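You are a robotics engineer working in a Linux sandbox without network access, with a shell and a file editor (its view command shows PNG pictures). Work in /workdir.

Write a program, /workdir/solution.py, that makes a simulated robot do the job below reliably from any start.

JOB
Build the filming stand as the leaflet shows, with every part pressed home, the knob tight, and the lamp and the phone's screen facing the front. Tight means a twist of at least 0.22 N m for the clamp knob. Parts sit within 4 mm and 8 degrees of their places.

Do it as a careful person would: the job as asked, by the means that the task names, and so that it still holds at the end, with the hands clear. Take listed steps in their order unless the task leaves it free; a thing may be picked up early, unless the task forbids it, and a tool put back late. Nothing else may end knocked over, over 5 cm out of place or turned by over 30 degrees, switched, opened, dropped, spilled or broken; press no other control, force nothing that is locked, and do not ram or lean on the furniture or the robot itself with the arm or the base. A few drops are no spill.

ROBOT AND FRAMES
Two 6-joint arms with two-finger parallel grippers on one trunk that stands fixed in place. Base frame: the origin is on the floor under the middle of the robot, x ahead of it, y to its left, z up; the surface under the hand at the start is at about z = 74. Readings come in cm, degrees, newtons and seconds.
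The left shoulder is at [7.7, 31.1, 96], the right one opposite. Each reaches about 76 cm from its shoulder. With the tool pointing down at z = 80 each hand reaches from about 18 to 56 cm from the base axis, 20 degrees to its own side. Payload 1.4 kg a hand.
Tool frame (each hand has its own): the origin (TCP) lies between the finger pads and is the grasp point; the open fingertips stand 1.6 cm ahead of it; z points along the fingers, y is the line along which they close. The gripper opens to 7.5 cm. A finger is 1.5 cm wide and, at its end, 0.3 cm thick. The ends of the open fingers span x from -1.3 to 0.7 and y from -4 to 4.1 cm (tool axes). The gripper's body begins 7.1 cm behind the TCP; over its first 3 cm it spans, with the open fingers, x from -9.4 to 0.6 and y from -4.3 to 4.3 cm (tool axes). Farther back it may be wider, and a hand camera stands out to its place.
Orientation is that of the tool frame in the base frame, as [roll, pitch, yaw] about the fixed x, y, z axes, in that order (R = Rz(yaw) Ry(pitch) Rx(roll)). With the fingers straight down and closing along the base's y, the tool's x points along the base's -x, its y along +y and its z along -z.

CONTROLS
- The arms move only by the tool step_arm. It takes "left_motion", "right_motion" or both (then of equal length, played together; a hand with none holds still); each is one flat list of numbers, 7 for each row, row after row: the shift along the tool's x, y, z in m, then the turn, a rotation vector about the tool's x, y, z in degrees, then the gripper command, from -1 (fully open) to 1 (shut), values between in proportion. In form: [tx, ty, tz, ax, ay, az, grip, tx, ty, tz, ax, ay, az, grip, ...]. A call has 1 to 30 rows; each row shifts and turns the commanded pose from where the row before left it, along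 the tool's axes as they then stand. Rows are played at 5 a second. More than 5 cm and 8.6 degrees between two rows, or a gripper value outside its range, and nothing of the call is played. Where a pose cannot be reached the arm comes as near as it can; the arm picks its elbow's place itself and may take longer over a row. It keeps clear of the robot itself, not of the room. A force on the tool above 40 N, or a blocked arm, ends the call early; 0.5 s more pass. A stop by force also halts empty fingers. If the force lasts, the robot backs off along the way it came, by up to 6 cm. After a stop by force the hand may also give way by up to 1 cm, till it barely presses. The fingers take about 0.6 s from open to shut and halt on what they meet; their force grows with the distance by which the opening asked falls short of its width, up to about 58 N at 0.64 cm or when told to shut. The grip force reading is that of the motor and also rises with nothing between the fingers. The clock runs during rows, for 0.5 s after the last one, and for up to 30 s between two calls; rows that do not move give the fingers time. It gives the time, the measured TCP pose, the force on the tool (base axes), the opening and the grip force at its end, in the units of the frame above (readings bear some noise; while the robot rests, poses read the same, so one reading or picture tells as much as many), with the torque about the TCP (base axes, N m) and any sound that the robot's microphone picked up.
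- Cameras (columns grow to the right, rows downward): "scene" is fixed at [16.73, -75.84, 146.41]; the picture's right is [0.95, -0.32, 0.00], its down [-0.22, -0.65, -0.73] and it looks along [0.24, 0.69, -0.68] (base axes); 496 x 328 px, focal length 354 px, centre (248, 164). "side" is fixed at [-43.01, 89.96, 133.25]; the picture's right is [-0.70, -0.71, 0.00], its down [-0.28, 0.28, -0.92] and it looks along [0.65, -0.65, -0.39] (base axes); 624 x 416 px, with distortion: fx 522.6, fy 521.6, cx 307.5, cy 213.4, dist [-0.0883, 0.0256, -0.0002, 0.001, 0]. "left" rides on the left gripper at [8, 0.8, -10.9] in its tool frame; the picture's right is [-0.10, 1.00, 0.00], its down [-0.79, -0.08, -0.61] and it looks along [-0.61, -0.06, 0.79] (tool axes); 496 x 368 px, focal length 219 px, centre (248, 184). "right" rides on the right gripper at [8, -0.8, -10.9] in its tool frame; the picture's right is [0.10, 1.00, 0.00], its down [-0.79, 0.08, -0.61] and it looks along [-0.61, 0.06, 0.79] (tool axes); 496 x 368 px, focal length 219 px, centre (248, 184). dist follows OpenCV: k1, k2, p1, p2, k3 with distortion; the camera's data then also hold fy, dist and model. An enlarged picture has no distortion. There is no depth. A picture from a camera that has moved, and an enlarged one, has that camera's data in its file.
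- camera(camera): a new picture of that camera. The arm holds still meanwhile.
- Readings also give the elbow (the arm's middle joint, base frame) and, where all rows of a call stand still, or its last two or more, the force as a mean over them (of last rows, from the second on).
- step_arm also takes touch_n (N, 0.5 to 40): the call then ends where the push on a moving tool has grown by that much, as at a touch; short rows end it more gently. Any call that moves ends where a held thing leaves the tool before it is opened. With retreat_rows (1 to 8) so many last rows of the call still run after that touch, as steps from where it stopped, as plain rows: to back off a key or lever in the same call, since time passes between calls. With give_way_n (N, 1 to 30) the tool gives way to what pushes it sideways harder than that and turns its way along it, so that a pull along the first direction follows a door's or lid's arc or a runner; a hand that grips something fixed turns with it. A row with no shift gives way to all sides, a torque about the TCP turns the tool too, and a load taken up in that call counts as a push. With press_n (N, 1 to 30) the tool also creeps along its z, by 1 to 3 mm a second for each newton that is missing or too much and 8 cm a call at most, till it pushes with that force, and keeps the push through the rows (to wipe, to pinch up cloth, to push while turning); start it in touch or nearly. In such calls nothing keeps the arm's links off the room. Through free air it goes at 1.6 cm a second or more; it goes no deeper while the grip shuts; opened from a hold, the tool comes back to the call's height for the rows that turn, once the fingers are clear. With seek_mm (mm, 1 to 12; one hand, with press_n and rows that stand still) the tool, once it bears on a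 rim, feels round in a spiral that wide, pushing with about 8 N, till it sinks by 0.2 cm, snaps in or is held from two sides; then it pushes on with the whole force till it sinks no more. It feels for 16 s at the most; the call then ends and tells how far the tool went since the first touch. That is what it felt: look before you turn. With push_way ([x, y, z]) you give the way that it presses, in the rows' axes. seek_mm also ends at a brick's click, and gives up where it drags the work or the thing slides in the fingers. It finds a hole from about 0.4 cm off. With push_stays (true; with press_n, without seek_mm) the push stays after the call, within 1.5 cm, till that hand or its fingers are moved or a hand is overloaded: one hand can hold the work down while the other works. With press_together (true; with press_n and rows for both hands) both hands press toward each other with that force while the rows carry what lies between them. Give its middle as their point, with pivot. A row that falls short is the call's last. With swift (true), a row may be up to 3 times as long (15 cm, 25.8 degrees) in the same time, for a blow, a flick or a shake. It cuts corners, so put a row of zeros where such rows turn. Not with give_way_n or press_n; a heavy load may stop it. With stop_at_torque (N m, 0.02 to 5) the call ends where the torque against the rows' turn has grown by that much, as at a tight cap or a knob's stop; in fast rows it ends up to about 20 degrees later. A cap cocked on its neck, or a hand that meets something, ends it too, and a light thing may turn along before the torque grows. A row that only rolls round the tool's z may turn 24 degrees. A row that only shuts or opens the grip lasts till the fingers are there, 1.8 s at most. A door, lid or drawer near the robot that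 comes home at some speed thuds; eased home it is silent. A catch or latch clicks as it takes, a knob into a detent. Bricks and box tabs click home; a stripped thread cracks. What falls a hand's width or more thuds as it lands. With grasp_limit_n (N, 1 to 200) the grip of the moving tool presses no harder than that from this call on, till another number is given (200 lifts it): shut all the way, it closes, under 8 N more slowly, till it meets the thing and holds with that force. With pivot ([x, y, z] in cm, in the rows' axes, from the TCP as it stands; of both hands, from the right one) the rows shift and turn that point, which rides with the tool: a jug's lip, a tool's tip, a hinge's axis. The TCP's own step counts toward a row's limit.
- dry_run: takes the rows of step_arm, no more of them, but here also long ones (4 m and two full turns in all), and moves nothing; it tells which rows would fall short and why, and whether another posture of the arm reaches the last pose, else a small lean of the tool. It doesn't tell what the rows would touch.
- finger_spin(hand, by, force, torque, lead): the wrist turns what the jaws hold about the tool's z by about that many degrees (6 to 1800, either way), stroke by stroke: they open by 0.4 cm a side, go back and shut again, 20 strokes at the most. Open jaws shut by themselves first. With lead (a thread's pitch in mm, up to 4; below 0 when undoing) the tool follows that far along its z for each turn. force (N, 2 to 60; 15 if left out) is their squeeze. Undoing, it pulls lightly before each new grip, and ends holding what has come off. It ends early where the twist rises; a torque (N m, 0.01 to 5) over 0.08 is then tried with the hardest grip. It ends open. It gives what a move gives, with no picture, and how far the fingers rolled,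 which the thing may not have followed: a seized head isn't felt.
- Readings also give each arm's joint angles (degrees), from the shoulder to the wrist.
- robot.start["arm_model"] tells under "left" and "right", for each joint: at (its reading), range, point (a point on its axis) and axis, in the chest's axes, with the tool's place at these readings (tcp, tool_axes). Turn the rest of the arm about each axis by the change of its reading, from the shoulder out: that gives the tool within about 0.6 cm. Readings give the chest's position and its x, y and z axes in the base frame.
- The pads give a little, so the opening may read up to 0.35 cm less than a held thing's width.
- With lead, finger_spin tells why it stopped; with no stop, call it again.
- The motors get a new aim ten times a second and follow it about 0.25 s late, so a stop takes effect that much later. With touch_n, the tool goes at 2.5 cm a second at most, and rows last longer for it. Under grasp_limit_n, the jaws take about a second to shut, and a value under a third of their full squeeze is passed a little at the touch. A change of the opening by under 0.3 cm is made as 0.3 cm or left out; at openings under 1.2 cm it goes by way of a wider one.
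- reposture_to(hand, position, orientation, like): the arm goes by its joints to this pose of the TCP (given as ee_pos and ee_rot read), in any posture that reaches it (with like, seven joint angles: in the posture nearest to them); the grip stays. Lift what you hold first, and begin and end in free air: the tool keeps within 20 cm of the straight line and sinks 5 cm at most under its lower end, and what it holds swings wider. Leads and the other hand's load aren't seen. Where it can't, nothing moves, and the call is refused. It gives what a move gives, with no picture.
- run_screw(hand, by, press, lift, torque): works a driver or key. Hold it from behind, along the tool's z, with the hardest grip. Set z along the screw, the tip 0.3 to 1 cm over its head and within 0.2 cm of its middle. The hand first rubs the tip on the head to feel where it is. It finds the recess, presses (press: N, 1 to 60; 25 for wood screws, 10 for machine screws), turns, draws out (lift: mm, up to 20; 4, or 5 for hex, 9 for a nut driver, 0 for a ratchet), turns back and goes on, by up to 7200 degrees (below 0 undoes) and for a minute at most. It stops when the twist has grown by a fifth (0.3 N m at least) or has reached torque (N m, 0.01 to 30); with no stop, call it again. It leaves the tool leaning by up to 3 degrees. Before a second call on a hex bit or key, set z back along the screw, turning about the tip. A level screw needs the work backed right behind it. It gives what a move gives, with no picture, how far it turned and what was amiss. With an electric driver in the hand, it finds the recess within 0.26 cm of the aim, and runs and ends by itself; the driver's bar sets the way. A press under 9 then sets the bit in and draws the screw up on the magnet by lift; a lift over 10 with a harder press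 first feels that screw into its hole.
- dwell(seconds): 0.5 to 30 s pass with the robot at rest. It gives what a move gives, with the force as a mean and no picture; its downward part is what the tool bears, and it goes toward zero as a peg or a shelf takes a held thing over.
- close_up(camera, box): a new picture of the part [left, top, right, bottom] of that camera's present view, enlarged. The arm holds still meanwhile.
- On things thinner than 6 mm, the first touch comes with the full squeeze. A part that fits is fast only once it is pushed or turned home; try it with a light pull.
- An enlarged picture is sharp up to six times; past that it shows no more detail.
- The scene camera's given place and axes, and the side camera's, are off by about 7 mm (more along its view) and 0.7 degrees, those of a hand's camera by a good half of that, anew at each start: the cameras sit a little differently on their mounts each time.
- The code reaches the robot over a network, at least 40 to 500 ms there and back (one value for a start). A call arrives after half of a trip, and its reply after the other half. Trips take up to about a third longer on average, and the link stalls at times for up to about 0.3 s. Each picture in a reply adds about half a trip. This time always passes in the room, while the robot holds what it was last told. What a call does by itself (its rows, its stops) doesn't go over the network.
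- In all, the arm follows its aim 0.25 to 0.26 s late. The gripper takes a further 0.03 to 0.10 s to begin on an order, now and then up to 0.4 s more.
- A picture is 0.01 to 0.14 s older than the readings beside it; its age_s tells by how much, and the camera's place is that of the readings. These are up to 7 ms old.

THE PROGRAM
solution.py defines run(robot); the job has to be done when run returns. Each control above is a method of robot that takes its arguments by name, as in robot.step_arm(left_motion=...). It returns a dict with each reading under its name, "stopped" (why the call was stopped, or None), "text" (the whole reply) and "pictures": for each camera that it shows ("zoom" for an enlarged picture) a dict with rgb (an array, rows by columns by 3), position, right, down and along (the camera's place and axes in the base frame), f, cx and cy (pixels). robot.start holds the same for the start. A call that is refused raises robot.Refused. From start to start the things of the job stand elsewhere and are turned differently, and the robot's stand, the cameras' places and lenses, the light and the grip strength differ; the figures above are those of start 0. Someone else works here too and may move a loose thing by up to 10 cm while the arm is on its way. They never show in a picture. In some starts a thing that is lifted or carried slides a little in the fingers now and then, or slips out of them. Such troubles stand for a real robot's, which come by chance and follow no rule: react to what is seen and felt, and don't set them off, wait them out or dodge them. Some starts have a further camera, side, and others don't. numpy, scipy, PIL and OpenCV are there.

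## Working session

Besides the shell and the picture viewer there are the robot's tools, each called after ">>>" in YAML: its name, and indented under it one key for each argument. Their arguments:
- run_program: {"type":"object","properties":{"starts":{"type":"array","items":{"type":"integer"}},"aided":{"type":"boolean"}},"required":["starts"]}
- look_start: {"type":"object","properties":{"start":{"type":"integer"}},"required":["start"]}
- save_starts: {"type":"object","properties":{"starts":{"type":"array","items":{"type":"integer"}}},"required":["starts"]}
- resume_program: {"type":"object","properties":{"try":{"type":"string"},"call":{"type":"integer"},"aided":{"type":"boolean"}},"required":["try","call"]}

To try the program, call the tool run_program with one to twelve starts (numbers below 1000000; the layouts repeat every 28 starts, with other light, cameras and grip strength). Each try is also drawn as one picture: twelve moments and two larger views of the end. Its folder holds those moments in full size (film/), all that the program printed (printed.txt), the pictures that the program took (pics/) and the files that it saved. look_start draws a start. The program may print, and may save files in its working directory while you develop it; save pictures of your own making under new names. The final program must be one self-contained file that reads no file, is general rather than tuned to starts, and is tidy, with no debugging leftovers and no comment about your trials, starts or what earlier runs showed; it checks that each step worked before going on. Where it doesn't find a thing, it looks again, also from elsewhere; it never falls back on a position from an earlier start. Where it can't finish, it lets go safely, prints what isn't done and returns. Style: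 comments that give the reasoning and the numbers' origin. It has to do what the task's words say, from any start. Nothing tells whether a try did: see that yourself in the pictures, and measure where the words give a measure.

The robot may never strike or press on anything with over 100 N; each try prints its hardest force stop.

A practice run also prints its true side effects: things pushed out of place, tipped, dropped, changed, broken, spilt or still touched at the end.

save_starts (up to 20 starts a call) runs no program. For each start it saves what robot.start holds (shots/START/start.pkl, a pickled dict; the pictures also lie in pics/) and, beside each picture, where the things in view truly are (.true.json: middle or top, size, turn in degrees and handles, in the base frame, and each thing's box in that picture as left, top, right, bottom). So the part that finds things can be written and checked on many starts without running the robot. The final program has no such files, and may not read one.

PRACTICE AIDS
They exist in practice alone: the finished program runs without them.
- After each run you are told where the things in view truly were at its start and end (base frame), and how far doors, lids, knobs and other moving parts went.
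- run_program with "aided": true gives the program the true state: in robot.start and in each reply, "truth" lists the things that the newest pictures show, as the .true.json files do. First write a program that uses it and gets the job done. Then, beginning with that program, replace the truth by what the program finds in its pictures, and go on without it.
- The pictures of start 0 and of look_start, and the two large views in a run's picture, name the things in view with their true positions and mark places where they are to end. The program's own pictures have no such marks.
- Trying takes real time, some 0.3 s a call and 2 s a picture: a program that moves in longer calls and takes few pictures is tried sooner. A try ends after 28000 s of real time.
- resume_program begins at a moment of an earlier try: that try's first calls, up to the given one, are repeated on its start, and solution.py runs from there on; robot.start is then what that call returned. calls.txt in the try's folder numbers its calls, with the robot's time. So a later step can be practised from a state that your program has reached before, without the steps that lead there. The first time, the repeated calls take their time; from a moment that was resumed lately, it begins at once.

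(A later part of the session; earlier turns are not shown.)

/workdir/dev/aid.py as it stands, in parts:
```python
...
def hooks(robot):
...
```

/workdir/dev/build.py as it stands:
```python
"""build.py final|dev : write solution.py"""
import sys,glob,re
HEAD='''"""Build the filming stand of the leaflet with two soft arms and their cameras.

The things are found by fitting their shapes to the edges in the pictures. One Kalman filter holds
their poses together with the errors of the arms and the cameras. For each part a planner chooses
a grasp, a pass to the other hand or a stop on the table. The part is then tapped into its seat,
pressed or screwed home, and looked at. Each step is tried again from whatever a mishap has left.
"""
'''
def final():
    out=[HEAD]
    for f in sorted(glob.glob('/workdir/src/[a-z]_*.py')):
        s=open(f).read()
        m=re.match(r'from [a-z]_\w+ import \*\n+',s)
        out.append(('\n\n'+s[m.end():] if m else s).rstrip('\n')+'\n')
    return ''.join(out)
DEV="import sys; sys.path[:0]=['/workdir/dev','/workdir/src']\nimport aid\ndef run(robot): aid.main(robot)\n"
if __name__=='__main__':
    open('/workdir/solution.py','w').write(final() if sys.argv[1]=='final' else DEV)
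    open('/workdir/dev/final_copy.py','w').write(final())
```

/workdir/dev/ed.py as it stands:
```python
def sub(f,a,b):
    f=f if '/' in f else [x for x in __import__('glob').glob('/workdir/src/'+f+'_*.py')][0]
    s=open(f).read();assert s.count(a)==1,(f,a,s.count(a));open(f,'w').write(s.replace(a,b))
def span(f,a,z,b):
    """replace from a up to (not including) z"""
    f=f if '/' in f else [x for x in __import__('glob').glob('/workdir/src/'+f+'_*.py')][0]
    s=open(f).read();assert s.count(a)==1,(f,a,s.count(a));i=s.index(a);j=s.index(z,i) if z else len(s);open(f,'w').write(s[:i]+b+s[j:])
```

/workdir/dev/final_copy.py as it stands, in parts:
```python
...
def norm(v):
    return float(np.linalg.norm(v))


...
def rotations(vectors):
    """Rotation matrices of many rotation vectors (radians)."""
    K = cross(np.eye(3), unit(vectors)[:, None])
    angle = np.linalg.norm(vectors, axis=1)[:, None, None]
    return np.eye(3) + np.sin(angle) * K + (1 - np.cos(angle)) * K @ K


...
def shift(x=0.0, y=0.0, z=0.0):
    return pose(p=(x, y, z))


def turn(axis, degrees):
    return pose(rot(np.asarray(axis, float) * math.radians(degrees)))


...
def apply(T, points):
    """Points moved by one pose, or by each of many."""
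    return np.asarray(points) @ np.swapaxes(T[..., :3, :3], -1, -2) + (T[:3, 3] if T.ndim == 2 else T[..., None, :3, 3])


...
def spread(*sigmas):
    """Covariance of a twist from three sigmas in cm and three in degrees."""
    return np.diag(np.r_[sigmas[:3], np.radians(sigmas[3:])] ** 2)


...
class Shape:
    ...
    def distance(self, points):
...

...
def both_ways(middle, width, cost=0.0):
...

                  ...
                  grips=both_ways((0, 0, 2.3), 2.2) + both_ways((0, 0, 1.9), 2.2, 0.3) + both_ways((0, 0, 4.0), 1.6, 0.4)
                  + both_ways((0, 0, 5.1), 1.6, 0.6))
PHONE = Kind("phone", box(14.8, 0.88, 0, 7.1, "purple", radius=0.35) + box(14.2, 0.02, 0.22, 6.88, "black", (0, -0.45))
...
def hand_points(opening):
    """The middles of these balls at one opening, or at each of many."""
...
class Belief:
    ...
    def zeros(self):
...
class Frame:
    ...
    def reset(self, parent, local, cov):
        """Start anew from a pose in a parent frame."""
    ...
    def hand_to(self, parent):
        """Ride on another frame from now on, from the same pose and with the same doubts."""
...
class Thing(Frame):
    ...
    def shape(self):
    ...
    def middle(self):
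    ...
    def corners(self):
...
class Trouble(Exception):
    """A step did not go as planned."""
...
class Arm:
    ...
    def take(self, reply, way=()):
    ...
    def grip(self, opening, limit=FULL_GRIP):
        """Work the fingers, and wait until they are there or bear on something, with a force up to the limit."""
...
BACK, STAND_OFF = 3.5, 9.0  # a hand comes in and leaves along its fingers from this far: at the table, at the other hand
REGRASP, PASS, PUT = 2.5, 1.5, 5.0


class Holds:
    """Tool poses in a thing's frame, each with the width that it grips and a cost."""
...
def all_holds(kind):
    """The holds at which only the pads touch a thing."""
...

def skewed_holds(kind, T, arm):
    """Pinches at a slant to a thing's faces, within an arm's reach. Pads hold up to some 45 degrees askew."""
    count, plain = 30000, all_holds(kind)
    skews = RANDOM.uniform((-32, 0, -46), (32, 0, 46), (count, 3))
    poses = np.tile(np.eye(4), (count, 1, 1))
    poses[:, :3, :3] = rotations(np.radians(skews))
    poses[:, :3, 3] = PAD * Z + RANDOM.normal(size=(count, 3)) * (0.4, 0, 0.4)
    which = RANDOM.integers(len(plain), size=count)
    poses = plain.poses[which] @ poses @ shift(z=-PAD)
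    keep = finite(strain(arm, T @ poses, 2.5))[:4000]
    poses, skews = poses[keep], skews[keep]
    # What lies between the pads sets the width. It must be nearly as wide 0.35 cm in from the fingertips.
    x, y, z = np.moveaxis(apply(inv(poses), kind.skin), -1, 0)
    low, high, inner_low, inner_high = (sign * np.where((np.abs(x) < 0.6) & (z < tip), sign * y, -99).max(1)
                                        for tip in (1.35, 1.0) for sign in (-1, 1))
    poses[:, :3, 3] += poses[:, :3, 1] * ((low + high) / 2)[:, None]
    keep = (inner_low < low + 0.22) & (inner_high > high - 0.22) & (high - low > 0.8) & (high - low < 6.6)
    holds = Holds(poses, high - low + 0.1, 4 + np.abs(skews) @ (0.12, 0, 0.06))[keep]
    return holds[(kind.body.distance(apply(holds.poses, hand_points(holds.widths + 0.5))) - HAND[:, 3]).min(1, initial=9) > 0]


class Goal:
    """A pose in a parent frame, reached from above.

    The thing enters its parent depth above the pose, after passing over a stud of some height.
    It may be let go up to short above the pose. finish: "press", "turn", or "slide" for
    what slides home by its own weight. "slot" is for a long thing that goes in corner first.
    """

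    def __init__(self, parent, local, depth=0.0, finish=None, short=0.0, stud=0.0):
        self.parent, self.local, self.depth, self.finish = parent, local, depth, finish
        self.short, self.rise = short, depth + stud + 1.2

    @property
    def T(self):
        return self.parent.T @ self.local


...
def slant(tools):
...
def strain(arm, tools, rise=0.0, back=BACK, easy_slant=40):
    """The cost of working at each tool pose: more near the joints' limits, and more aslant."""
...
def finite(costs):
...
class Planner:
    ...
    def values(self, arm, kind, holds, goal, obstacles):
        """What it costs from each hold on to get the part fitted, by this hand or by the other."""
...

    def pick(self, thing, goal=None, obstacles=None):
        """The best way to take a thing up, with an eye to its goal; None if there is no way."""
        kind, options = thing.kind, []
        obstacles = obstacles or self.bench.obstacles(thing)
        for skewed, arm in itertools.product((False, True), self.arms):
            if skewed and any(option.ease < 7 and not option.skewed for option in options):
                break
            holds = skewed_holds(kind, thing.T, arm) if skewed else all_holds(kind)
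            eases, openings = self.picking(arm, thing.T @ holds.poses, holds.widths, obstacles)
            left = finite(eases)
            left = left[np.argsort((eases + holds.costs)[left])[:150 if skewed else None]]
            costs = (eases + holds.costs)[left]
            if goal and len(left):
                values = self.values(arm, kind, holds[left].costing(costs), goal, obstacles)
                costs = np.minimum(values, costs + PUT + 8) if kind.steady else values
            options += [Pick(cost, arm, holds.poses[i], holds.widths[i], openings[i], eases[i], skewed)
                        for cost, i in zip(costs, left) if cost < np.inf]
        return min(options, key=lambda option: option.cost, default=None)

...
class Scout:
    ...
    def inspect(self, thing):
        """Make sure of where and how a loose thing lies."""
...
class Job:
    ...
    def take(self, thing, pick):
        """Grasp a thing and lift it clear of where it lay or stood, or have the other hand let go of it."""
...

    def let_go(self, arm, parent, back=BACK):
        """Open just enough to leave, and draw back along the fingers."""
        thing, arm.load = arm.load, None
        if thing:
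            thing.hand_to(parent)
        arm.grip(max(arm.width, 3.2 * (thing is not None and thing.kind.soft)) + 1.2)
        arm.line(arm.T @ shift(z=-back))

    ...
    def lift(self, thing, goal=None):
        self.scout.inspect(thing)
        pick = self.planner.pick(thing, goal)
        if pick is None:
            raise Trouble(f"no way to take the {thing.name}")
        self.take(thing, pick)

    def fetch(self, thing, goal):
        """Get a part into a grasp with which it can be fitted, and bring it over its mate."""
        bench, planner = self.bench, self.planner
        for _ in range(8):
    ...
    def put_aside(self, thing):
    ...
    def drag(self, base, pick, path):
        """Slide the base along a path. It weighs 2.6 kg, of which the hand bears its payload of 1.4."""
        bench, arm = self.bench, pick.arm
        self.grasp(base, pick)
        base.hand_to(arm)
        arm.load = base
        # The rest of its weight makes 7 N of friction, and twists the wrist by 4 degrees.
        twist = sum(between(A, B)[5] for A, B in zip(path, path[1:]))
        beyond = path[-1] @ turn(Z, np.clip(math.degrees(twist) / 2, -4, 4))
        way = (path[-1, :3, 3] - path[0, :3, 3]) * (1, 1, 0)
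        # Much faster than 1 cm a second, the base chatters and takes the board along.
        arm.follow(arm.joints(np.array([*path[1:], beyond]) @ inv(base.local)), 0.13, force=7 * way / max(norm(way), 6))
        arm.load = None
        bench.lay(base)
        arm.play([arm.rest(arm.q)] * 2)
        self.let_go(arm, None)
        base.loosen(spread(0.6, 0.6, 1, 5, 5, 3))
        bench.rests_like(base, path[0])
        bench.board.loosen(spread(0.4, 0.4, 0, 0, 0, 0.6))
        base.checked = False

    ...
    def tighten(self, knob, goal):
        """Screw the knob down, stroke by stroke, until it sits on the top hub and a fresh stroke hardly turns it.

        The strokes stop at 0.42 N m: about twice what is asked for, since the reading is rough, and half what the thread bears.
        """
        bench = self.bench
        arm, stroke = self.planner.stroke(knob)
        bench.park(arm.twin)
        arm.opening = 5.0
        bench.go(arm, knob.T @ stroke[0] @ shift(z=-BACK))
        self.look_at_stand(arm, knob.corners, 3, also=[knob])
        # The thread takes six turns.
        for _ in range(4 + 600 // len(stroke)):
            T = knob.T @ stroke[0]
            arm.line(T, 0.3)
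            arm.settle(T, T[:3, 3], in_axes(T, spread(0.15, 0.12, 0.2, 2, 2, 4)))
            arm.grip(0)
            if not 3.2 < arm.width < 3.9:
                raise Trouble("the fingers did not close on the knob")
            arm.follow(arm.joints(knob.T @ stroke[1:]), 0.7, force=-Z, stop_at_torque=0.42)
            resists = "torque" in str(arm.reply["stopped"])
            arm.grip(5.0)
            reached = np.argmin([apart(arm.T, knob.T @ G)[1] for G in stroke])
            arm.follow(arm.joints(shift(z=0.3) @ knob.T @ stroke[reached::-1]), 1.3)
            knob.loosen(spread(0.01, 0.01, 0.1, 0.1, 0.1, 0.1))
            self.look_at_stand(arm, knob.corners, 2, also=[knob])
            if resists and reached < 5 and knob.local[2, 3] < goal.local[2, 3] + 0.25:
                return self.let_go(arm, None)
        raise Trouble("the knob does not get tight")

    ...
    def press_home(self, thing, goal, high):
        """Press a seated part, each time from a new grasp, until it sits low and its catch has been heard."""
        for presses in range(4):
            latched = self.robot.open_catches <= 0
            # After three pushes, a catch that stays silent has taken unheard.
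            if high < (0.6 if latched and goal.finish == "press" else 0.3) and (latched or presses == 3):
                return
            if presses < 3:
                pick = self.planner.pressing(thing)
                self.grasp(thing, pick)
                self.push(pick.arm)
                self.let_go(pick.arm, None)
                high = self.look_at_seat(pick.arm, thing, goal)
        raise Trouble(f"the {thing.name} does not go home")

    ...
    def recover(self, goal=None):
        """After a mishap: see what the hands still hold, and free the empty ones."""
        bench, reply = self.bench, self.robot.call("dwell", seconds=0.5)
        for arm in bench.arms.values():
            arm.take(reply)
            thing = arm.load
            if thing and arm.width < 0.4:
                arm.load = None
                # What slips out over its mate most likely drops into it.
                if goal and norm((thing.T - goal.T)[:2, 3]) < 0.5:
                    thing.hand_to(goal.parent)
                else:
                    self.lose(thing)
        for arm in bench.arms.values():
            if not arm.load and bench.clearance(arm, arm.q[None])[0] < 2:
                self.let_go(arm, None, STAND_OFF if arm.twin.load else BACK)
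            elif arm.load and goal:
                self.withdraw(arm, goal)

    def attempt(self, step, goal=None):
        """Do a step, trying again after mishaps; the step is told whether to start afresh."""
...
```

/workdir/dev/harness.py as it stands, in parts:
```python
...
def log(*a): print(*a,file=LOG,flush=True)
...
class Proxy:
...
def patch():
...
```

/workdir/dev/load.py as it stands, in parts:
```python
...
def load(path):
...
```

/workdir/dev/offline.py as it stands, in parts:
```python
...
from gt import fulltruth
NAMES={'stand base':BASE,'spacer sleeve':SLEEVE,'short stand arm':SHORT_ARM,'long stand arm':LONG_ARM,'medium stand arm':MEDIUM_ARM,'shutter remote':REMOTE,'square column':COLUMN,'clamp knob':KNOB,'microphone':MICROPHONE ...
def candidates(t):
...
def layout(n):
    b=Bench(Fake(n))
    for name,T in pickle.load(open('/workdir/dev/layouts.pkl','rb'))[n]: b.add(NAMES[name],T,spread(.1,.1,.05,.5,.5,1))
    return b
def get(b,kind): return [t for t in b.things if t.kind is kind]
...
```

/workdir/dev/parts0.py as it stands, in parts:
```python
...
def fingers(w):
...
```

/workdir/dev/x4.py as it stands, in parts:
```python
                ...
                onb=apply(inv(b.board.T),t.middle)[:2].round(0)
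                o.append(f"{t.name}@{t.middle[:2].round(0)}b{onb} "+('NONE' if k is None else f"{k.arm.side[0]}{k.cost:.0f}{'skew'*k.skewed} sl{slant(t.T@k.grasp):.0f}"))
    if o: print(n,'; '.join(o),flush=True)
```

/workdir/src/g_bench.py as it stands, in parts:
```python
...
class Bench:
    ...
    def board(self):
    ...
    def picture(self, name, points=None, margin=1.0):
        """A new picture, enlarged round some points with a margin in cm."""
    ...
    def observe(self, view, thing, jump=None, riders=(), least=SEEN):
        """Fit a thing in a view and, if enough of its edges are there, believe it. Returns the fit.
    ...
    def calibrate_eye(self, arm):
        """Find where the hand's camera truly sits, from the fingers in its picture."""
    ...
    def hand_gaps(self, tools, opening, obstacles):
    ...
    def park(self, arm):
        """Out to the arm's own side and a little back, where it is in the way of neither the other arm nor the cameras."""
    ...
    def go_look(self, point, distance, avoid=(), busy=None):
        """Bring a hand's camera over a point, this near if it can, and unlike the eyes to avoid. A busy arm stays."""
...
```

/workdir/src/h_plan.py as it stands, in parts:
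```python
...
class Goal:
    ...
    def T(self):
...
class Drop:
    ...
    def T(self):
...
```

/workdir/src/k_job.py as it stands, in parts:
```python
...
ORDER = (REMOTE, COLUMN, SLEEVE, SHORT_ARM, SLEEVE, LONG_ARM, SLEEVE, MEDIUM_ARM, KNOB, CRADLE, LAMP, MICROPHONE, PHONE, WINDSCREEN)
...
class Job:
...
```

View /workdir/v/a.png

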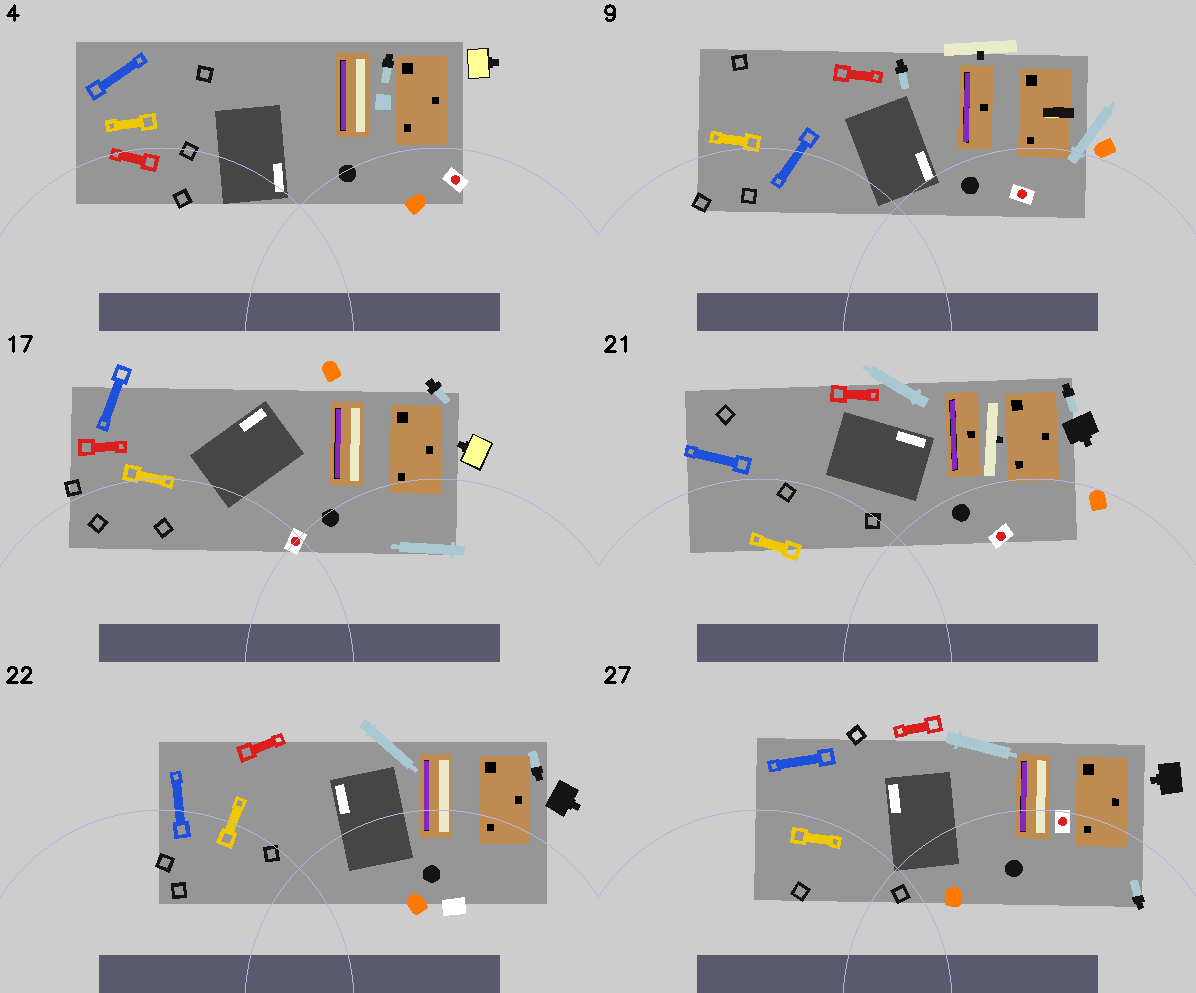

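```bash
cd /workdir; cat dev/x5.py; cat > dev/x8.py <<'EOF'
# a layout as it stands when a part's turn has come
from offline import *
from k_job import ORDER
def at_step(n,kind):
    b=layout(n);gone=ORDER[:ORDER.index(kind)]
    b.things=[t for t in b.things if t.kind not in gone and t.kind is not BASE]
    return b,get(b,kind)[0]
HARD=((4,MICROPHONE),(9,CRADLE),(17,WINDSCREEN),(21,COLUMN),(22,MICROPHONE),(27,SHORT_ARM),(17,MICROPHONE),(3,LONG_ARM),(14,COLUMN),(15,COLUMN))
if __name__=='__main__':
  for n,kind in HARD:
    b,t=at_step(n,kind);p=Planner(b);o=[]
    for _ in range(3):
        k=p.pick(t);o.append('NONE' if k is None else f"{k.arm.side[0]}{k.cost:.0f}{'skew'*k.skewed} sl{slant(t.T@k.grasp):.0f}")
    print(n,kind.name,t.middle.round(1),o,flush=True)
EOF
time ./py dev/x8.py
```

```text
from offline import *
import h_plan
for n,kind in ((4,MICROPHONE),(9,CRADLE),(17,WINDSCREEN),(21,COLUMN),(22,MICROPHONE)):
    b=layout(n);p=Planner(b);t=get(b,kind)[0]
    if kind is WINDSCREEN: b.things=[u for u in b.things if u.kind not in(PHONE,CRADLE,MICROPHONE)]
    for arm in p.arms:
        H=[skewed_holds(kind,t.T,arm) for _ in range(8)];H=Holds(*(np.concatenate([getattr(h,a) for h in H]) for a in('poses','widths','costs')))
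        if not len(H): continue
        o=[]
        for name,obs in (('none',[]),('board',[(b.board.kind.body,b.board.T)]),('nophone',b.obstacles(t,*get(b,PHONE))),('all',b.obstacles(t))):
            e=p.picking(arm,t.T@H.poses,H.widths,obs)[0]+H.costs;o.append(f"{name} {np.isfinite(e).sum()} {e.min():.1f} sl{slant(t.T@H.poses[e.argmin()]):.0f}")
        print(n,kind.name,arm.side,len(H),*o,sep=' | ',flush=True)
4 microphone [ 65.2 -19.1  75.7] ['r7skew sl35', 'r8skew sl41', 'r8skew sl41']
9 cradle [ 69.  -18.   75.3] ['NONE', 'NONE', 'NONE']
17 windscreen [71.5 -6.8 75.5] ['NONE', 'r9skew sl49', 'NONE']
21 column [68.4  0.6 75.8] ['r10skew sl44', 'r9skew sl40', 'r9skew sl40']
22 microphone [ 57.5 -51.4  75.7] ['NONE', 'NONE', 'NONE']
27 short arm [65.8 -4.4 75. ] ['r11skew sl32', 'NONE', 'r11skew sl45']
17 microphone [ 67.  -30.1  75.5] ['r10skew sl47', 'r9skew sl48', 'r11skew sl41']
3 long arm [67.6 16.5 75.6] ['l11skew sl44', 'l11skew sl31', 'l10skew sl49']
14 column [ 63.  -12.1  75.9] ['r10skew sl21', 'r9skew sl39', 'r9skew sl20']
15 column [ 65.7 -23.6  75.5] ['r9skew sl22', 'r10skew sl24', 'r10skew sl27']
real	0m38.903s
user	0m31.896s
sys	0m5.844s
```

```bash
cd /workdir; cp -r src /tmp/src_bak2; cat > /tmp/e1.py <<'EOF'
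from ed import *
span('h','def skewed_holds(kind, T, arm):','class Goal:','''def skewed(squares, skews):
    """Tool poses turned about the middle of their pads and shifted in the pads' plane."""
    motions = np.tile(np.eye(4), (len(skews), 1, 1))
    motions[:, :3, :3], motions[:, (0, 2), 3] = rotations(np.radians(skews[:, :3])), skews[:, 3:] + (0, PAD)
    return squares @ motions @ shift(z=-PAD)


def pinches(kind, poses):
    """These poses centred on what lies between the pads, and how much that narrows within 0.35 cm of the fingertips."""
    x, y, z = np.moveaxis(apply(inv(poses), kind.skin), -1, 0)
    low, high, inner_low, inner_high = (sign * np.where((np.abs(x) < 0.6) & (z < tip), sign * y, -9).max(1)
                                        for tip in (1.35, 1.0) for sign in (-1, 1))
    centred = poses.copy()
    centred[:, :3, 3] += poses[:, :3, 1] * ((low + high) / 2)[:, None]
    taper = np.where((high - low > 0.8) & (high - low < 6.6), np.maximum(inner_low - low, high - inner_high), 9)
    return Holds(centred, np.clip(high - low + 0.1, 0, WIDEST), np.zeros(len(poses))), taper


''')
sub('h','''REGRASP, PASS, PUT = 2.5, 1.5, 5.0
''','''REGRASP, PASS, PUT = 2.5, 1.5, 5.0
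SKEWS = np.array([40, 10, 46, 0.9, 0.9])  # how far a pinch may be off square, in degrees and cm; pads hold to some 45 degrees
''')
sub('h','''    def pick(self, thing, goal=None, obstacles=None):
        """The best way to take a thing up, with an eye to its goal; None if there is no way."""
        kind, options = thing.kind, []
        obstacles = obstacles or self.bench.obstacles(thing)
        for skewed, arm in itertools.product((False, True), self.arms):
            if skewed and any(option.ease < 7 and not option.skewed for option in options):
                break
            holds = skewed_holds(kind, thing.T, arm) if skewed else all_holds(kind)
''','''    def skewed_holds(self, arm, thing, obstacles):
        """Pinches at a slant to a thing's faces. Where they are needed few fit, so the roomiest are varied over and over."""
        kind, plain, count = thing.kind, all_holds(thing.kind), 40000
        which, skews = RANDOM.integers(len(plain), size=count), SKEWS * RANDOM.uniform(-1, 1, (count, 5))
        for step in (0.25, 0.2, 0.12, 0.08, 0):
            poses = skewed(plain.poses[which], skews)
            lowest = apply(thing.T @ poses, PALM[0].corners)[..., 2].min(1)
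            keep = finite(np.where(lowest > TABLE, strain(arm, thing.T @ poses, 2.5), np.inf))[:1500 if step < 0.25 else 4000]
            holds, taper = pinches(kind, poses[keep])
            keep, holds, taper = keep[taper < 0.6], holds[taper < 0.6], taper[taper < 0.6]
            tools, openings = thing.T @ holds.poses, np.minimum(holds.widths + 1.0, WIDEST)
            own = (kind.body.distance(apply(holds.poses, hand_points(holds.widths + 0.5))) - HAND[:, 3]).min(1, initial=9)
            gap = np.min([self.bench.hand_gaps(tools @ shift(z=-back), openings, obstacles) for back in (0, BACK)], 0)
            holds.costs = 4 + np.abs(skews[keep, :3]) @ (0.12, 0, 0.06) + 15 * np.maximum(taper - 0.2, 0)
            faults = np.maximum(0.3 - gap, 0) + np.maximum(-own, 0)
            best = keep[np.argsort(holds.costs + strain(arm, tools, 2.5) + 20 * faults)[:150]]
            if not step or not len(best):
                return holds[(own > 0) & (taper < 0.32)]
            children = np.repeat(best, 20)
            which, skews = which[np.r_[best, children]], skews[np.r_[best, children]]
            skews[len(best):] = np.clip(skews[len(best):] + step * SKEWS * RANDOM.normal(size=(len(children), 5)), -SKEWS, SKEWS)

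    def pick(self, thing, goal=None):
        """The best way to take a thing up, with an eye to its goal; None if there is no way."""
        kind, options, obstacles = thing.kind, [], self.bench.obstacles(thing)
        for askew, arm in itertools.product((False, True), self.arms):
            if askew and any(option.ease < 7 and not option.skewed for option in options):
                break
            holds = self.skewed_holds(arm, thing, obstacles) if askew else all_holds(kind)
''')
sub('h','[:150 if skewed else None]]','[:150 if askew else None]]')
sub('h','openings[i], eases[i], skewed)','openings[i], eases[i], askew)')
sub('d','''                  + both_ways((0, 0, 5.1), 1.6, 0.6))''','''                  + both_ways((0, 0, 5.1), 1.6, 0.6) + [((0, 0, 3.05), Z, 6.1, 4)])''')
EOF
./py /tmp/e1.py; grep -n "\.pick(" src/*.py; time ./py dev/x8.py
```

```text
src/k_job.py:126:        pick = self.planner.pick(thing, goal)
4 microphone [ 65.2 -19.1  75.7] ['r6skew sl28', 'r6skew sl28', 'r6skew sl32']
9 cradle [ 69.  -18.   75.3] ['r13skew sl42', 'r14skew sl32', 'r13skew sl43']
17 windscreen [71.5 -6.8 75.5] ['r8skew sl49', 'r9skew sl50', 'r8skew sl49']
21 column [68.4  0.6 75.8] ['l11skew sl57', 'r8skew sl44', 'r8skew sl41']
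22 microphone [ 57.5 -51.4  75.7] ['r6skew sl34', 'r6skew sl36', 'r6skew sl34']
27 short arm [65.8 -4.4 75. ] ['l10skew sl44', 'l10skew sl43', 'l10skew sl43']
17 microphone [ 67.  -30.1  75.5] ['r6skew sl40', 'r6skew sl41', 'r6skew sl40']
3 long arm [67.6 16.5 75.6] ['l9skew sl32', 'l9skew sl39', 'l10skew sl33']
14 column [ 63.  -12.1  75.9] ['r9skew sl28', 'r9skew sl28', 'r9skew sl35']
15 column [ 65.7 -23.6  75.5] ['r9skew sl18', 'r9skew sl24', 'r9skew sl18']
real	2m42.091s
user	2m29.988s
sys	0m11.297s
```

```bash
cd /workdir; cat > dev/x9.py <<'EOF'
# hard picks only
from aid import *
WANT={9:[CRADLE,SHORT_ARM,MICROPHONE],17:[MICROPHONE,WINDSCREEN],21:[SHORT_ARM,COLUMN],22:[LAMP,MICROPHONE],27:[COLUMN,SHORT_ARM],3:[LONG_ARM,MICROPHONE],14:[COLUMN],15:[COLUMN]}
def go(robot):
  try:
    R=Proxy(robot);hooks(R);patch();j=Job(R);b=j.bench
    L=pickle.load(open('/workdir/dev/layouts.pkl','rb'));tr=[t for t in R.truth if t['name']=='stand base'][0]
    n=min(range(28),key=lambda n:min(norm(apply(T,BASE.shape.middle)-tr['centre']) for name,T in L[n] if name=='stand base'))
    log('layout',n)
    for name,T in L[n]: b.add(NAMES[name],T,spread(.2,.2,.05,.5,.5,1))
    b.unseen=[(Shape(box(120, 20, 0, 27, "black", (0, 38)), None), b.board.T if b.board.T[0,1]>0 else b.board.T@turn(Z,180))]
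    if b.board.T[0,1]<0: b.board.reset(b.room,b.board.T@turn(Z,180),spread(.2,.2,.05,.5,.5,1))
    for t in b.things: t.checked=t.sure=True
    for a in b.arms.values(): b.calibrate_eye(a);b.park(a)
    for side in SIDES:
      for k in (BASE,PHONE_BLOCK,PARTS_BLOCK)[:1+2*(side=='right')]:
        t=b.all(k)[0];a=b.go_look(t.middle,32,busy=b.arms[side].twin);v=b.picture(a.side,t.corners,3)
        for _ in range(2): b.observe(v,t)
      b.park(b.arms[side])
    for k in WANT[n]:
        th=b.all(k)[0];th.checked=False;log('STEP',k.name)
        try: j.attempt(lambda a:j.put_aside(th));log('DONE',k.name)
        except Trouble as e: log('FAILED',e);j.recover()
  except Exception: log(traceback.format_exc())
EOF
cat > solution.py <<'EOF'
import sys; sys.path[:0]=['/workdir/dev','/workdir/src']
import x9
def run(robot): x9.go(robot)
EOF
```

```text
(no output)
```

>>> run_program:
  starts: [9,21,22,27]
  aided: true

```text
start 9: the program ran to its end; ended at 265 s after 103 calls; force stops 0; side effects: none; picture: runs/054_start9/film.png
truly, at the start (base frame, cm): stand base middle [47.2, 1.1, 76.3], turned 21.0 degrees; spacer sleeve middle [36.0, 42.6, 75.5], turned 150.0 degrees; short stand arm middle [63.8, 8.6, 75.6], turned 84.0 degrees; spacer sleeve middle [37.5, 32.3, 75.5], turned 175.0 degrees; long stand arm middle [45.6, 22.4, 75.6], turned 145.0 degrees; spacer sleeve middle [66.5, 34.3, 75.5], turned -83.0 degrees; medium stand arm middle [49.6, 35.3, 75.6], turned 172.0 degrees; phone middle [56.8, -15.0, 78.6], turned 179.0 degrees; shutter remote middle [37.9, -27.1, 75.4], turned -18.0 degrees; square column middle [51.4, -42.4, 75.6], turned -33.0 degrees; clamp knob middle [39.8, -15.8, 75.6], turned -1.0 degrees; microphone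 middle [64.0, -1.1, 75.7], turned 139.0 degrees; foam windscreen middle [47.8, -45.0, 75.5], turned -40.0 degrees; video lamp middle [55.6, -35.0, 78.7], turned -91.0 degrees; phone cradle middle [69.0, -18.0, 75.3], turned 92.0 degrees; phone block middle [56.8, -17.0, 75.7], turned -91.0 degrees
truly, at the end (base frame, cm): stand base middle [47.2, 1.1, 76.3], turned 21.0 degrees; spacer sleeve middle [36.0, 42.6, 75.5], turned 150.0 degrees; short stand arm middle [45.2, 49.8, 75.0], turned 120.0 degrees; spacer sleeve middle [37.5, 32.3, 75.5], turned 175.0 degrees; long stand arm middle [45.6, 22.4, 75.6], turned 145.0 degrees; spacer sleeve middle [66.5, 34.3, 75.5], turned -83.0 degrees; medium stand arm middle [49.6, 35.3, 75.6], turned 172.0 degrees; phone middle [56.8, -15.0, 78.6], turned 179.0 degrees; shutter remote middle [37.9, -27.0, 75.4], turned -18.0 degrees; square column middle [51.4, -42.4, 75.6], turned -33.0 degrees; clamp knob middle [39.8, -15.8, 75.6], turned -1.0 degrees; microphone middle [36.9, 14.4, 75.7], turned 134.0 degrees; foam windscreen middle [47.8, -45.0, 75.5], turned -40.0 degrees; video lamp middle [55.6, -35.0, 78.7], turned -91.0 degrees; phone cradle middle [41.6, -51.0, 74.9], turned -6.0 degrees; work board middle [51.0, 1.1, 74.3], turned -91.0 degrees
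Trying again: no way to take the cradle.
Trying again: no way to take the cradle.
Trying again: no way to take the cradle.
Trying again: the microphone is not where it was.

start 21: the program ran to its end; ended at 208 s after 74 calls; force stops 0; side effects: none; picture: runs/054_start21/film.png
truly, at the start (base frame, cm): stand base middle [52.8, 3.8, 76.3], turned 74.0 degrees; spacer sleeve middle [45.0, 24.1, 75.5], turned -36.0 degrees; short stand arm middle [66.3, 9.3, 75.6], turned 88.0 degrees; spacer sleeve middle [38.8, 5.4, 75.5], turned 88.0 degrees; long stand arm middle [52.4, 39.1, 75.6], turned 76.0 degrees; spacer sleeve middle [61.9, 37.4, 75.5], turned 134.0 degrees; medium stand arm middle [33.5, 26.6, 75.6], turned 163.0 degrees; phone middle [57.5, -12.2, 78.6], turned -178.0 degrees; shutter remote middle [35.5, -22.5, 75.4], turned -142.0 degrees; square column middle [68.4, 0.6, 75.8], turned 19.0 degrees; clamp knob middle [40.6, -13.8, 75.6], turned 2.0 degrees; microphone middle [65.6, -37.5, 75.6], turned -161.0 degrees; foam windscreen middle [43.4, -43.5, 75.5], turned -82.0 degrees; video lamp middle [58.2, -40.2, 75.4], turned 115.0 degrees; phone cradle middle [56.5, -21.1, 75.5], turned 176.0 degrees; work board middle [50.9, 3.6, 74.3], turned -88.0 degrees
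truly, at the end (base frame, cm): stand base middle [52.8, 3.8, 76.3], turned 74.0 degrees; spacer sleeve middle [45.0, 24.1, 75.5], turned -36.0 degrees; short stand arm middle [55.8, 23.4, 75.6], turned -117.0 degrees; spacer sleeve middle [38.8, 5.4, 75.5], turned 88.0 degrees; long stand arm middle [52.4, 39.1, 75.6], turned 76.0 degrees; spacer sleeve middle [61.9, 37.4, 75.5], turned 134.0 degrees; medium stand arm middle [33.5, 26.6, 75.6], turned 163.0 degrees; phone middle [57.5, -12.2, 78.6], turned -178.0 degrees; shutter remote middle [35.5, -22.5, 75.4], turned -142.0 degrees; square column middle [38.3, 19.5, 75.9], turned 73.0 degrees; clamp knob middle [40.6, -13.8, 75.6], turned 2.0 degrees; microphone middle [65.6, -37.5, 75.6], turned -161.0 degrees; foam windscreen middle [43.4, -43.5, 75.5], turned -82.0 degrees; video lamp middle [58.2, -40.2, 75.4], turned 115.0 degrees; phone cradle middle [56.5, -21.1, 75.5], turned 176.0 degrees; work board middle [50.9, 3.6, 74.3], turned -88.0 degrees

start 22: the program ran to its end; ended at 140 s after 76 calls; force stops 0; side effects: none; picture: runs/054_start22/film.png
truly, at the start (base frame, cm): stand base middle [46.0, -15.7, 76.3], turned -168.0 degrees; spacer sleeve middle [38.4, 6.1, 75.5], turned 7.0 degrees; short stand arm middle [61.7, 8.3, 75.6], turned 111.0 degrees; spacer sleeve middle [30.4, 26.2, 75.5], turned 4.0 degrees; long stand arm middle [49.1, 26.2, 75.6], turned 6.0 degrees; spacer sleeve middle [36.5, 29.2, 75.5], turned 159.0 degrees; medium stand arm middle [45.3, 14.5, 75.6], turned 70.0 degrees; phone middle [51.0, -27.6, 78.6], turned -180.0 degrees; shutter remote middle [26.9, -33.6, 75.2], turned -174.0 degrees; square column middle [61.6, -19.6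, 75.6], turned -131.0 degrees; clamp knob middle [34.0, -28.7, 75.6], turned 0.0 degrees; microphone middle [57.5, -51.4, 75.7], turned 10.0 degrees; foam windscreen middle [27.6, -25.4, 76.1], turned -56.0 degrees; video lamp middle [50.0, -57.9, 75.1], turned 149.0 degrees; phone cradle middle [51.0, -31.4, 77.1], turned 0.0 degrees; parts block middle [50.1, -44.6, 75.7], turned -90.0 degrees
truly, at the end (base frame, cm): stand base middle [46.0, -15.7, 76.3], turned -168.0 degrees; spacer sleeve middle [38.4, 6.1, 75.5], turned 7.0 degrees; short stand arm middle [61.7, 8.3, 75.6], turned 111.0 degrees; spacer sleeve middle [30.4, 26.2, 75.5], turned 4.0 degrees; long stand arm middle [49.1, 26.2, 75.6], turned 6.0 degrees; spacer sleeve middle [36.5, 29.2, 75.5], turned 159.0 degrees; medium stand arm middle [45.3, 14.5, 75.6], turned 70.0 degrees; phone middle [51.0, -27.6, 78.6], turned -180.0 degrees; shutter remote middle [26.9, -33.6, 75.2], turned -174.0 degrees; square column middle [61.6, -19.6, 75.6], turned -131.0 degrees; clamp knob middle [34.0, -28.7, 75.6], turned 0.0 degrees; microphone middle [46.1, -63.3, 75.1], turned 63.0 degrees; foam windscreen middle [27.8, -25.7, 76.1], turned -62.0 degrees; video lamp middle [39.7, -57.1, 75.1], turned 131.0 degrees; phone cradle middle [51.0, -31.4, 77.1], turned 0.0 degrees; parts block middle [50.1, -44.6, 75.7], turned -90.0 degrees

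start 27: the program ran to its end; ended at 143 s after 71 calls; force stops 0; side effects: none; picture: runs/054_start27/film.png
truly, at the start (base frame, cm): stand base middle [45.5, -5.3, 76.3], turned -174.0 degrees; spacer sleeve middle [64.2, 8.9, 75.3], turned -141.0 degrees; short stand arm middle [65.8, -4.4, 75.0], turned -79.0 degrees; spacer sleeve middle [29.7, -0.7, 75.5], turned 27.0 degrees; long stand arm middle [58.5, 20.9, 75.6], turned 99.0 degrees; spacer sleeve middle [30.2, 21.1, 75.5], turned 58.0 degrees; medium stand arm middle [41.7, 17.7, 75.6], turned -9.0 degrees; phone middle [50.9, -27.4, 78.6], turned 179.0 degrees; shutter remote middle [45.4, -35.9, 75.4], turned -90.0 degrees; square column middle [61.7, -18.4, 75.9], turned -26.0 degrees; clamp knob middle [35.2, -25.3, 75.6], turned 142.0 degrees; microphone middle [29.5, -52.1, 75.6], turned -178.0 degrees; foam windscreen middle [29.1, -12.2, 76.1], turned -93.0 degrees; video lamp middle [54.7, -58.4, 75.1], turned 5.0 degrees; phone cradle middle [50.8, -31.2, 77.1], turned -1.0 degrees; parts block middle [49.7, -44.4, 75.7], turned -91.0 degrees
truly, at the end (base frame, cm): stand base middle [45.5, -5.3, 76.3], turned -174.0 degrees; spacer sleeve middle [64.2, 8.9, 75.3], turned -141.0 degrees; short stand arm middle [36.1, -62.4, 75.0], turned -178.0 degrees; spacer sleeve middle [29.7, -0.7, 75.5], turned 27.0 degrees; long stand arm middle [58.5, 20.9, 75.6], turned 99.0 degrees; spacer sleeve middle [30.2, 21.1, 75.5], turned 58.0 degrees; medium stand arm middle [41.7, 17.7, 75.6], turned -9.0 degrees; phone middle [50.9, -27.4, 78.6], turned 179.0 degrees; shutter remote middle [45.4, -35.9, 75.4], turned -90.0 degrees; square column middle [48.3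, -17.3, 75.9], turned -177.0 degrees; clamp knob middle [35.2, -25.3, 75.6], turned 142.0 degrees; microphone middle [29.5, -52.1, 75.6], turned -177.0 degrees; foam windscreen middle [29.1, -12.2, 76.1], turned -93.0 degrees; video lamp middle [54.7, -58.4, 75.1], turned 5.0 degrees; phone cradle middle [50.8, -31.2, 77.1], turned -1.0 degrees; parts block middle [49.7, -44.4, 75.7], turned -91.0 degrees
```

```bash
cd /workdir; for s in 9 21 22 27; do grep -E "STEP|GRASP|width|in hand|SAYS|DONE|FAILED|adopt|notf" runs/054_start$s/log.txt | cut -c1-150 | sed 's/  */ /g'; done
```

```text
STEP cradle
 adopt cradle 0.31 clear [ 69.2 -18.1 75.3] tilt 102 1 views
[18 t=54 cpu=7] SAYS Trying again: no way to take the cradle.
[19 t=61 cpu=11] SAYS Trying again: no way to take the cradle.
[20 t=66 cpu=15] SAYS Trying again: no way to take the cradle.
[21 t=71 cpu=19] GRASP cradle right cost 13.3 slant 41 skew at [ 69.2 -18.1 75.3] grip [-4.03 1.14 1.58]
 width 1.9 want 2.4125160868979703 off [ 0.47 0.05 0.92 0.68 -2.75 0. ]
 in hand [ 0.47 -0.27 2.3 30.77 3.29 -4.02]
DONE cradle
STEP short arm
 adopt short arm 0.27 clear [64.1 8.5 75.6] tilt 0 1 views
[45 t=125 cpu=29] GRASP short arm left cost 8.7 slant 36 skew at [64.1 8.5 75.6] grip [-0.5 -0.32 2.69]
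 width 3.36 want 3.932658493141856 off [ 0.41 -0.05 0.39 -1.19 -1. -0.17]
 in hand [ -0.33 0.01 0.27 6.09 -4.22 -10.33]
DONE short arm
STEP microphone
 adopt microphone 0.31 clear [64.3 -1.2 75.6] tilt 95 1 views
[72 t=176 cpu=38] GRASP microphone left cost 6.2 slant 43 skew at [64.3 -1.2 75.6] grip [-1.31 -0. 5.76]
[74 t=190 cpu=38] SAYS Trying again: the microphone is not where it was.
 adopt microphone 0.13 clear [61.2 -6.8 75.9] tilt 81 1 views
 adopt microphone 0.35 clear [61.3 -6.9 75.7] tilt 95 2 views
[84 t=223 cpu=48] GRASP microphone right cost 5.7 slant 35 skew at [61.3 -6.9 75.7] grip [-1.58 0.67 3.06]
 width 5.99 want 6.208279872807594 off [-0.08 -0.01 0.02 -1.01 -0.91 -0.53]
 in hand [ 0.01 0.05 0.25 -1.42 0.37 0.82]
DONE microphone
STEP short arm
 adopt short arm 0.38 clear [66.3 9.3 75.6] tilt 0 1 views
[19 t=56 cpu=10] GRASP short arm left cost 9.0 slant 33 skew at [66.3 9.3 75.6] grip [-0.36 -0.26 2.58]
 width 3.36 want 3.9220794421635463 off [ 0.02 -0.13 0.32 -1.28 -0.2 -0.29]
 in hand [ 0.02 -0.29 0.35 14.91 -3.28 -9.33]
DONE short arm
STEP column
 adopt column 0.24 clear [70.2 -0.3 75.7] tilt 94 1 views
 adopt column 0.24 clear [70. -0.3 76. ] tilt 96 2 views
 adopt column 0.32 clear [69.9 -0.3 75.9] tilt 97 3 views
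[51 t=149 cpu=23] GRASP column right cost 7.0 slant 44 skew at [69.9 -0.3 75.9] grip [-1.32 0.02 0.43]
 width 1.92 want 2.2100365613489794 off [-0. 0.08 0.07 0.52 -0.15 0.98]
 in hand [ 0.31 -0.19 0.14 0.56 3.41 -9.1 ]
DONE column
STEP lamp
 adopt lamp 0.38 clear [ 50. -58. 75.1] tilt 91 1 views
[20 t=52 cpu=3] GRASP lamp right cost 2.3 slant 2 at [ 50. -58. 75.1] grip [ 0. -0.7 4.3]
 width 6.34 want 6.4 off [ 0.03 0.02 -0.02 -0.1 0.08 -0.39]
 in hand [ 0.03 0.02 -0.11 -0.52 0.26 -0.2 ]
DONE lamp
STEP microphone
 adopt microphone 0.23 clear [ 57.7 -51.5 75.7] tilt 95 1 views
 adopt microphone 0.36 clear [ 57.6 -51.6 75.7] tilt 95 2 views
[50 t=98 cpu=10] GRASP microphone right cost 6.0 slant 39 skew at [ 57.6 -51.6 75.7] grip [ 1.46 -0.66 3.05]
 width 5.98 want 6.2055114855396205 off [-0.26 0.06 -0.19 -1.08 0.98 -0.2 ]
 in hand [-0.2 0.03 0.02 -1.81 2.91 0.02]
DONE microphone
STEP column
 adopt column 0.25 clear [ 62.2 -18.5 75.9] tilt 93 1 views
 adopt column 0.28 clear [ 62.1 -18.4 76. ] tilt 91 2 views
[20 t=55 cpu=4] GRASP column right cost 1.9 slant 31 at [ 62.1 -18.4 76. ] grip [-0.61 -0. 10.35]
 width 1.95 want 2.0 off [ 0.03 0.02 -0.07 -0.05 -0.37 0.21]
 in hand [ 0.21 0.03 -0.18 -0.35 -1.81 -0.16]
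DONE column
STEP short arm
 adopt short arm 0.29 clear [65.8 -4.5 75. ] tilt 0 1 views
[43 t=93 cpu=14] GRASP short arm right cost 9.6 slant 47 skew at [65.8 -4.5 75. ] grip [3.14 0.45 2.38]
 width 1.7 want 2.040132579192916 off [ 0.28 0.28 0.79 1.01 -1.56 -0.28]
 in hand [-0.35 0.6 -0.1 22.61 5.13 -1.49]
DONE short arm
```

```bash
cd /workdir; cat > /tmp/e1.py <<'EOF'
from ed import *
sub('k','''        self.scout.inspect(thing)
        pick = self.planner.pick(thing, goal)
        if pick is None:
            raise Trouble(f"no way to take the {thing.name}")
        self.take(thing, pick)
''','''        self.scout.inspect(thing)
        # The search for a grasp in a tight place goes partly by chance.
        for _ in range(4):
            pick = self.planner.pick(thing, goal)
            if pick:
                return self.take(thing, pick)
        thing.checked = False
        raise Trouble(f"no way to take the {thing.name}")
''')
sub('k','''    def let_go(self, arm, parent, back=BACK):
        """Open just enough to leave, and draw back along the fingers."""
        thing, arm.load = arm.load, None
        if thing:
            thing.hand_to(parent)
        arm.grip(max(arm.width, 3.2 * (thing is not None and thing.kind.soft)) + 1.2)
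''','''    def let_go(self, arm, parent=None, back=BACK, width=0.0):
        """Open just enough to leave, also if what was gripped springs back to a width, and draw back along the fingers."""
        thing, arm.load = arm.load, None
        if thing:
            thing.hand_to(parent)
            width = np.ptp(thing.kind.body.corners[:, 0]) * thing.kind.soft
        arm.grip(max(arm.width, width) + 1.2)
''')
sub('k','self.let_go(pick.arm, None)','self.let_go(pick.arm, width=pick.width)')
sub('k','        self.let_go(arm, None)\n','        self.let_go(arm)\n')
sub('k','return self.let_go(arm, None)','return self.let_go(arm)')
sub('k','self.let_go(arm, None, STAND_OFF if arm.twin.load else BACK)','self.let_go(arm, back=STAND_OFF if arm.twin.load else BACK)')
EOF
./py /tmp/e1.py; ./py dev/build.py dev; cat solution.py
```

```text
import sys; sys.path[:0]=['/workdir/dev','/workdir/src']
import aid
def run(robot): aid.main(robot)
```

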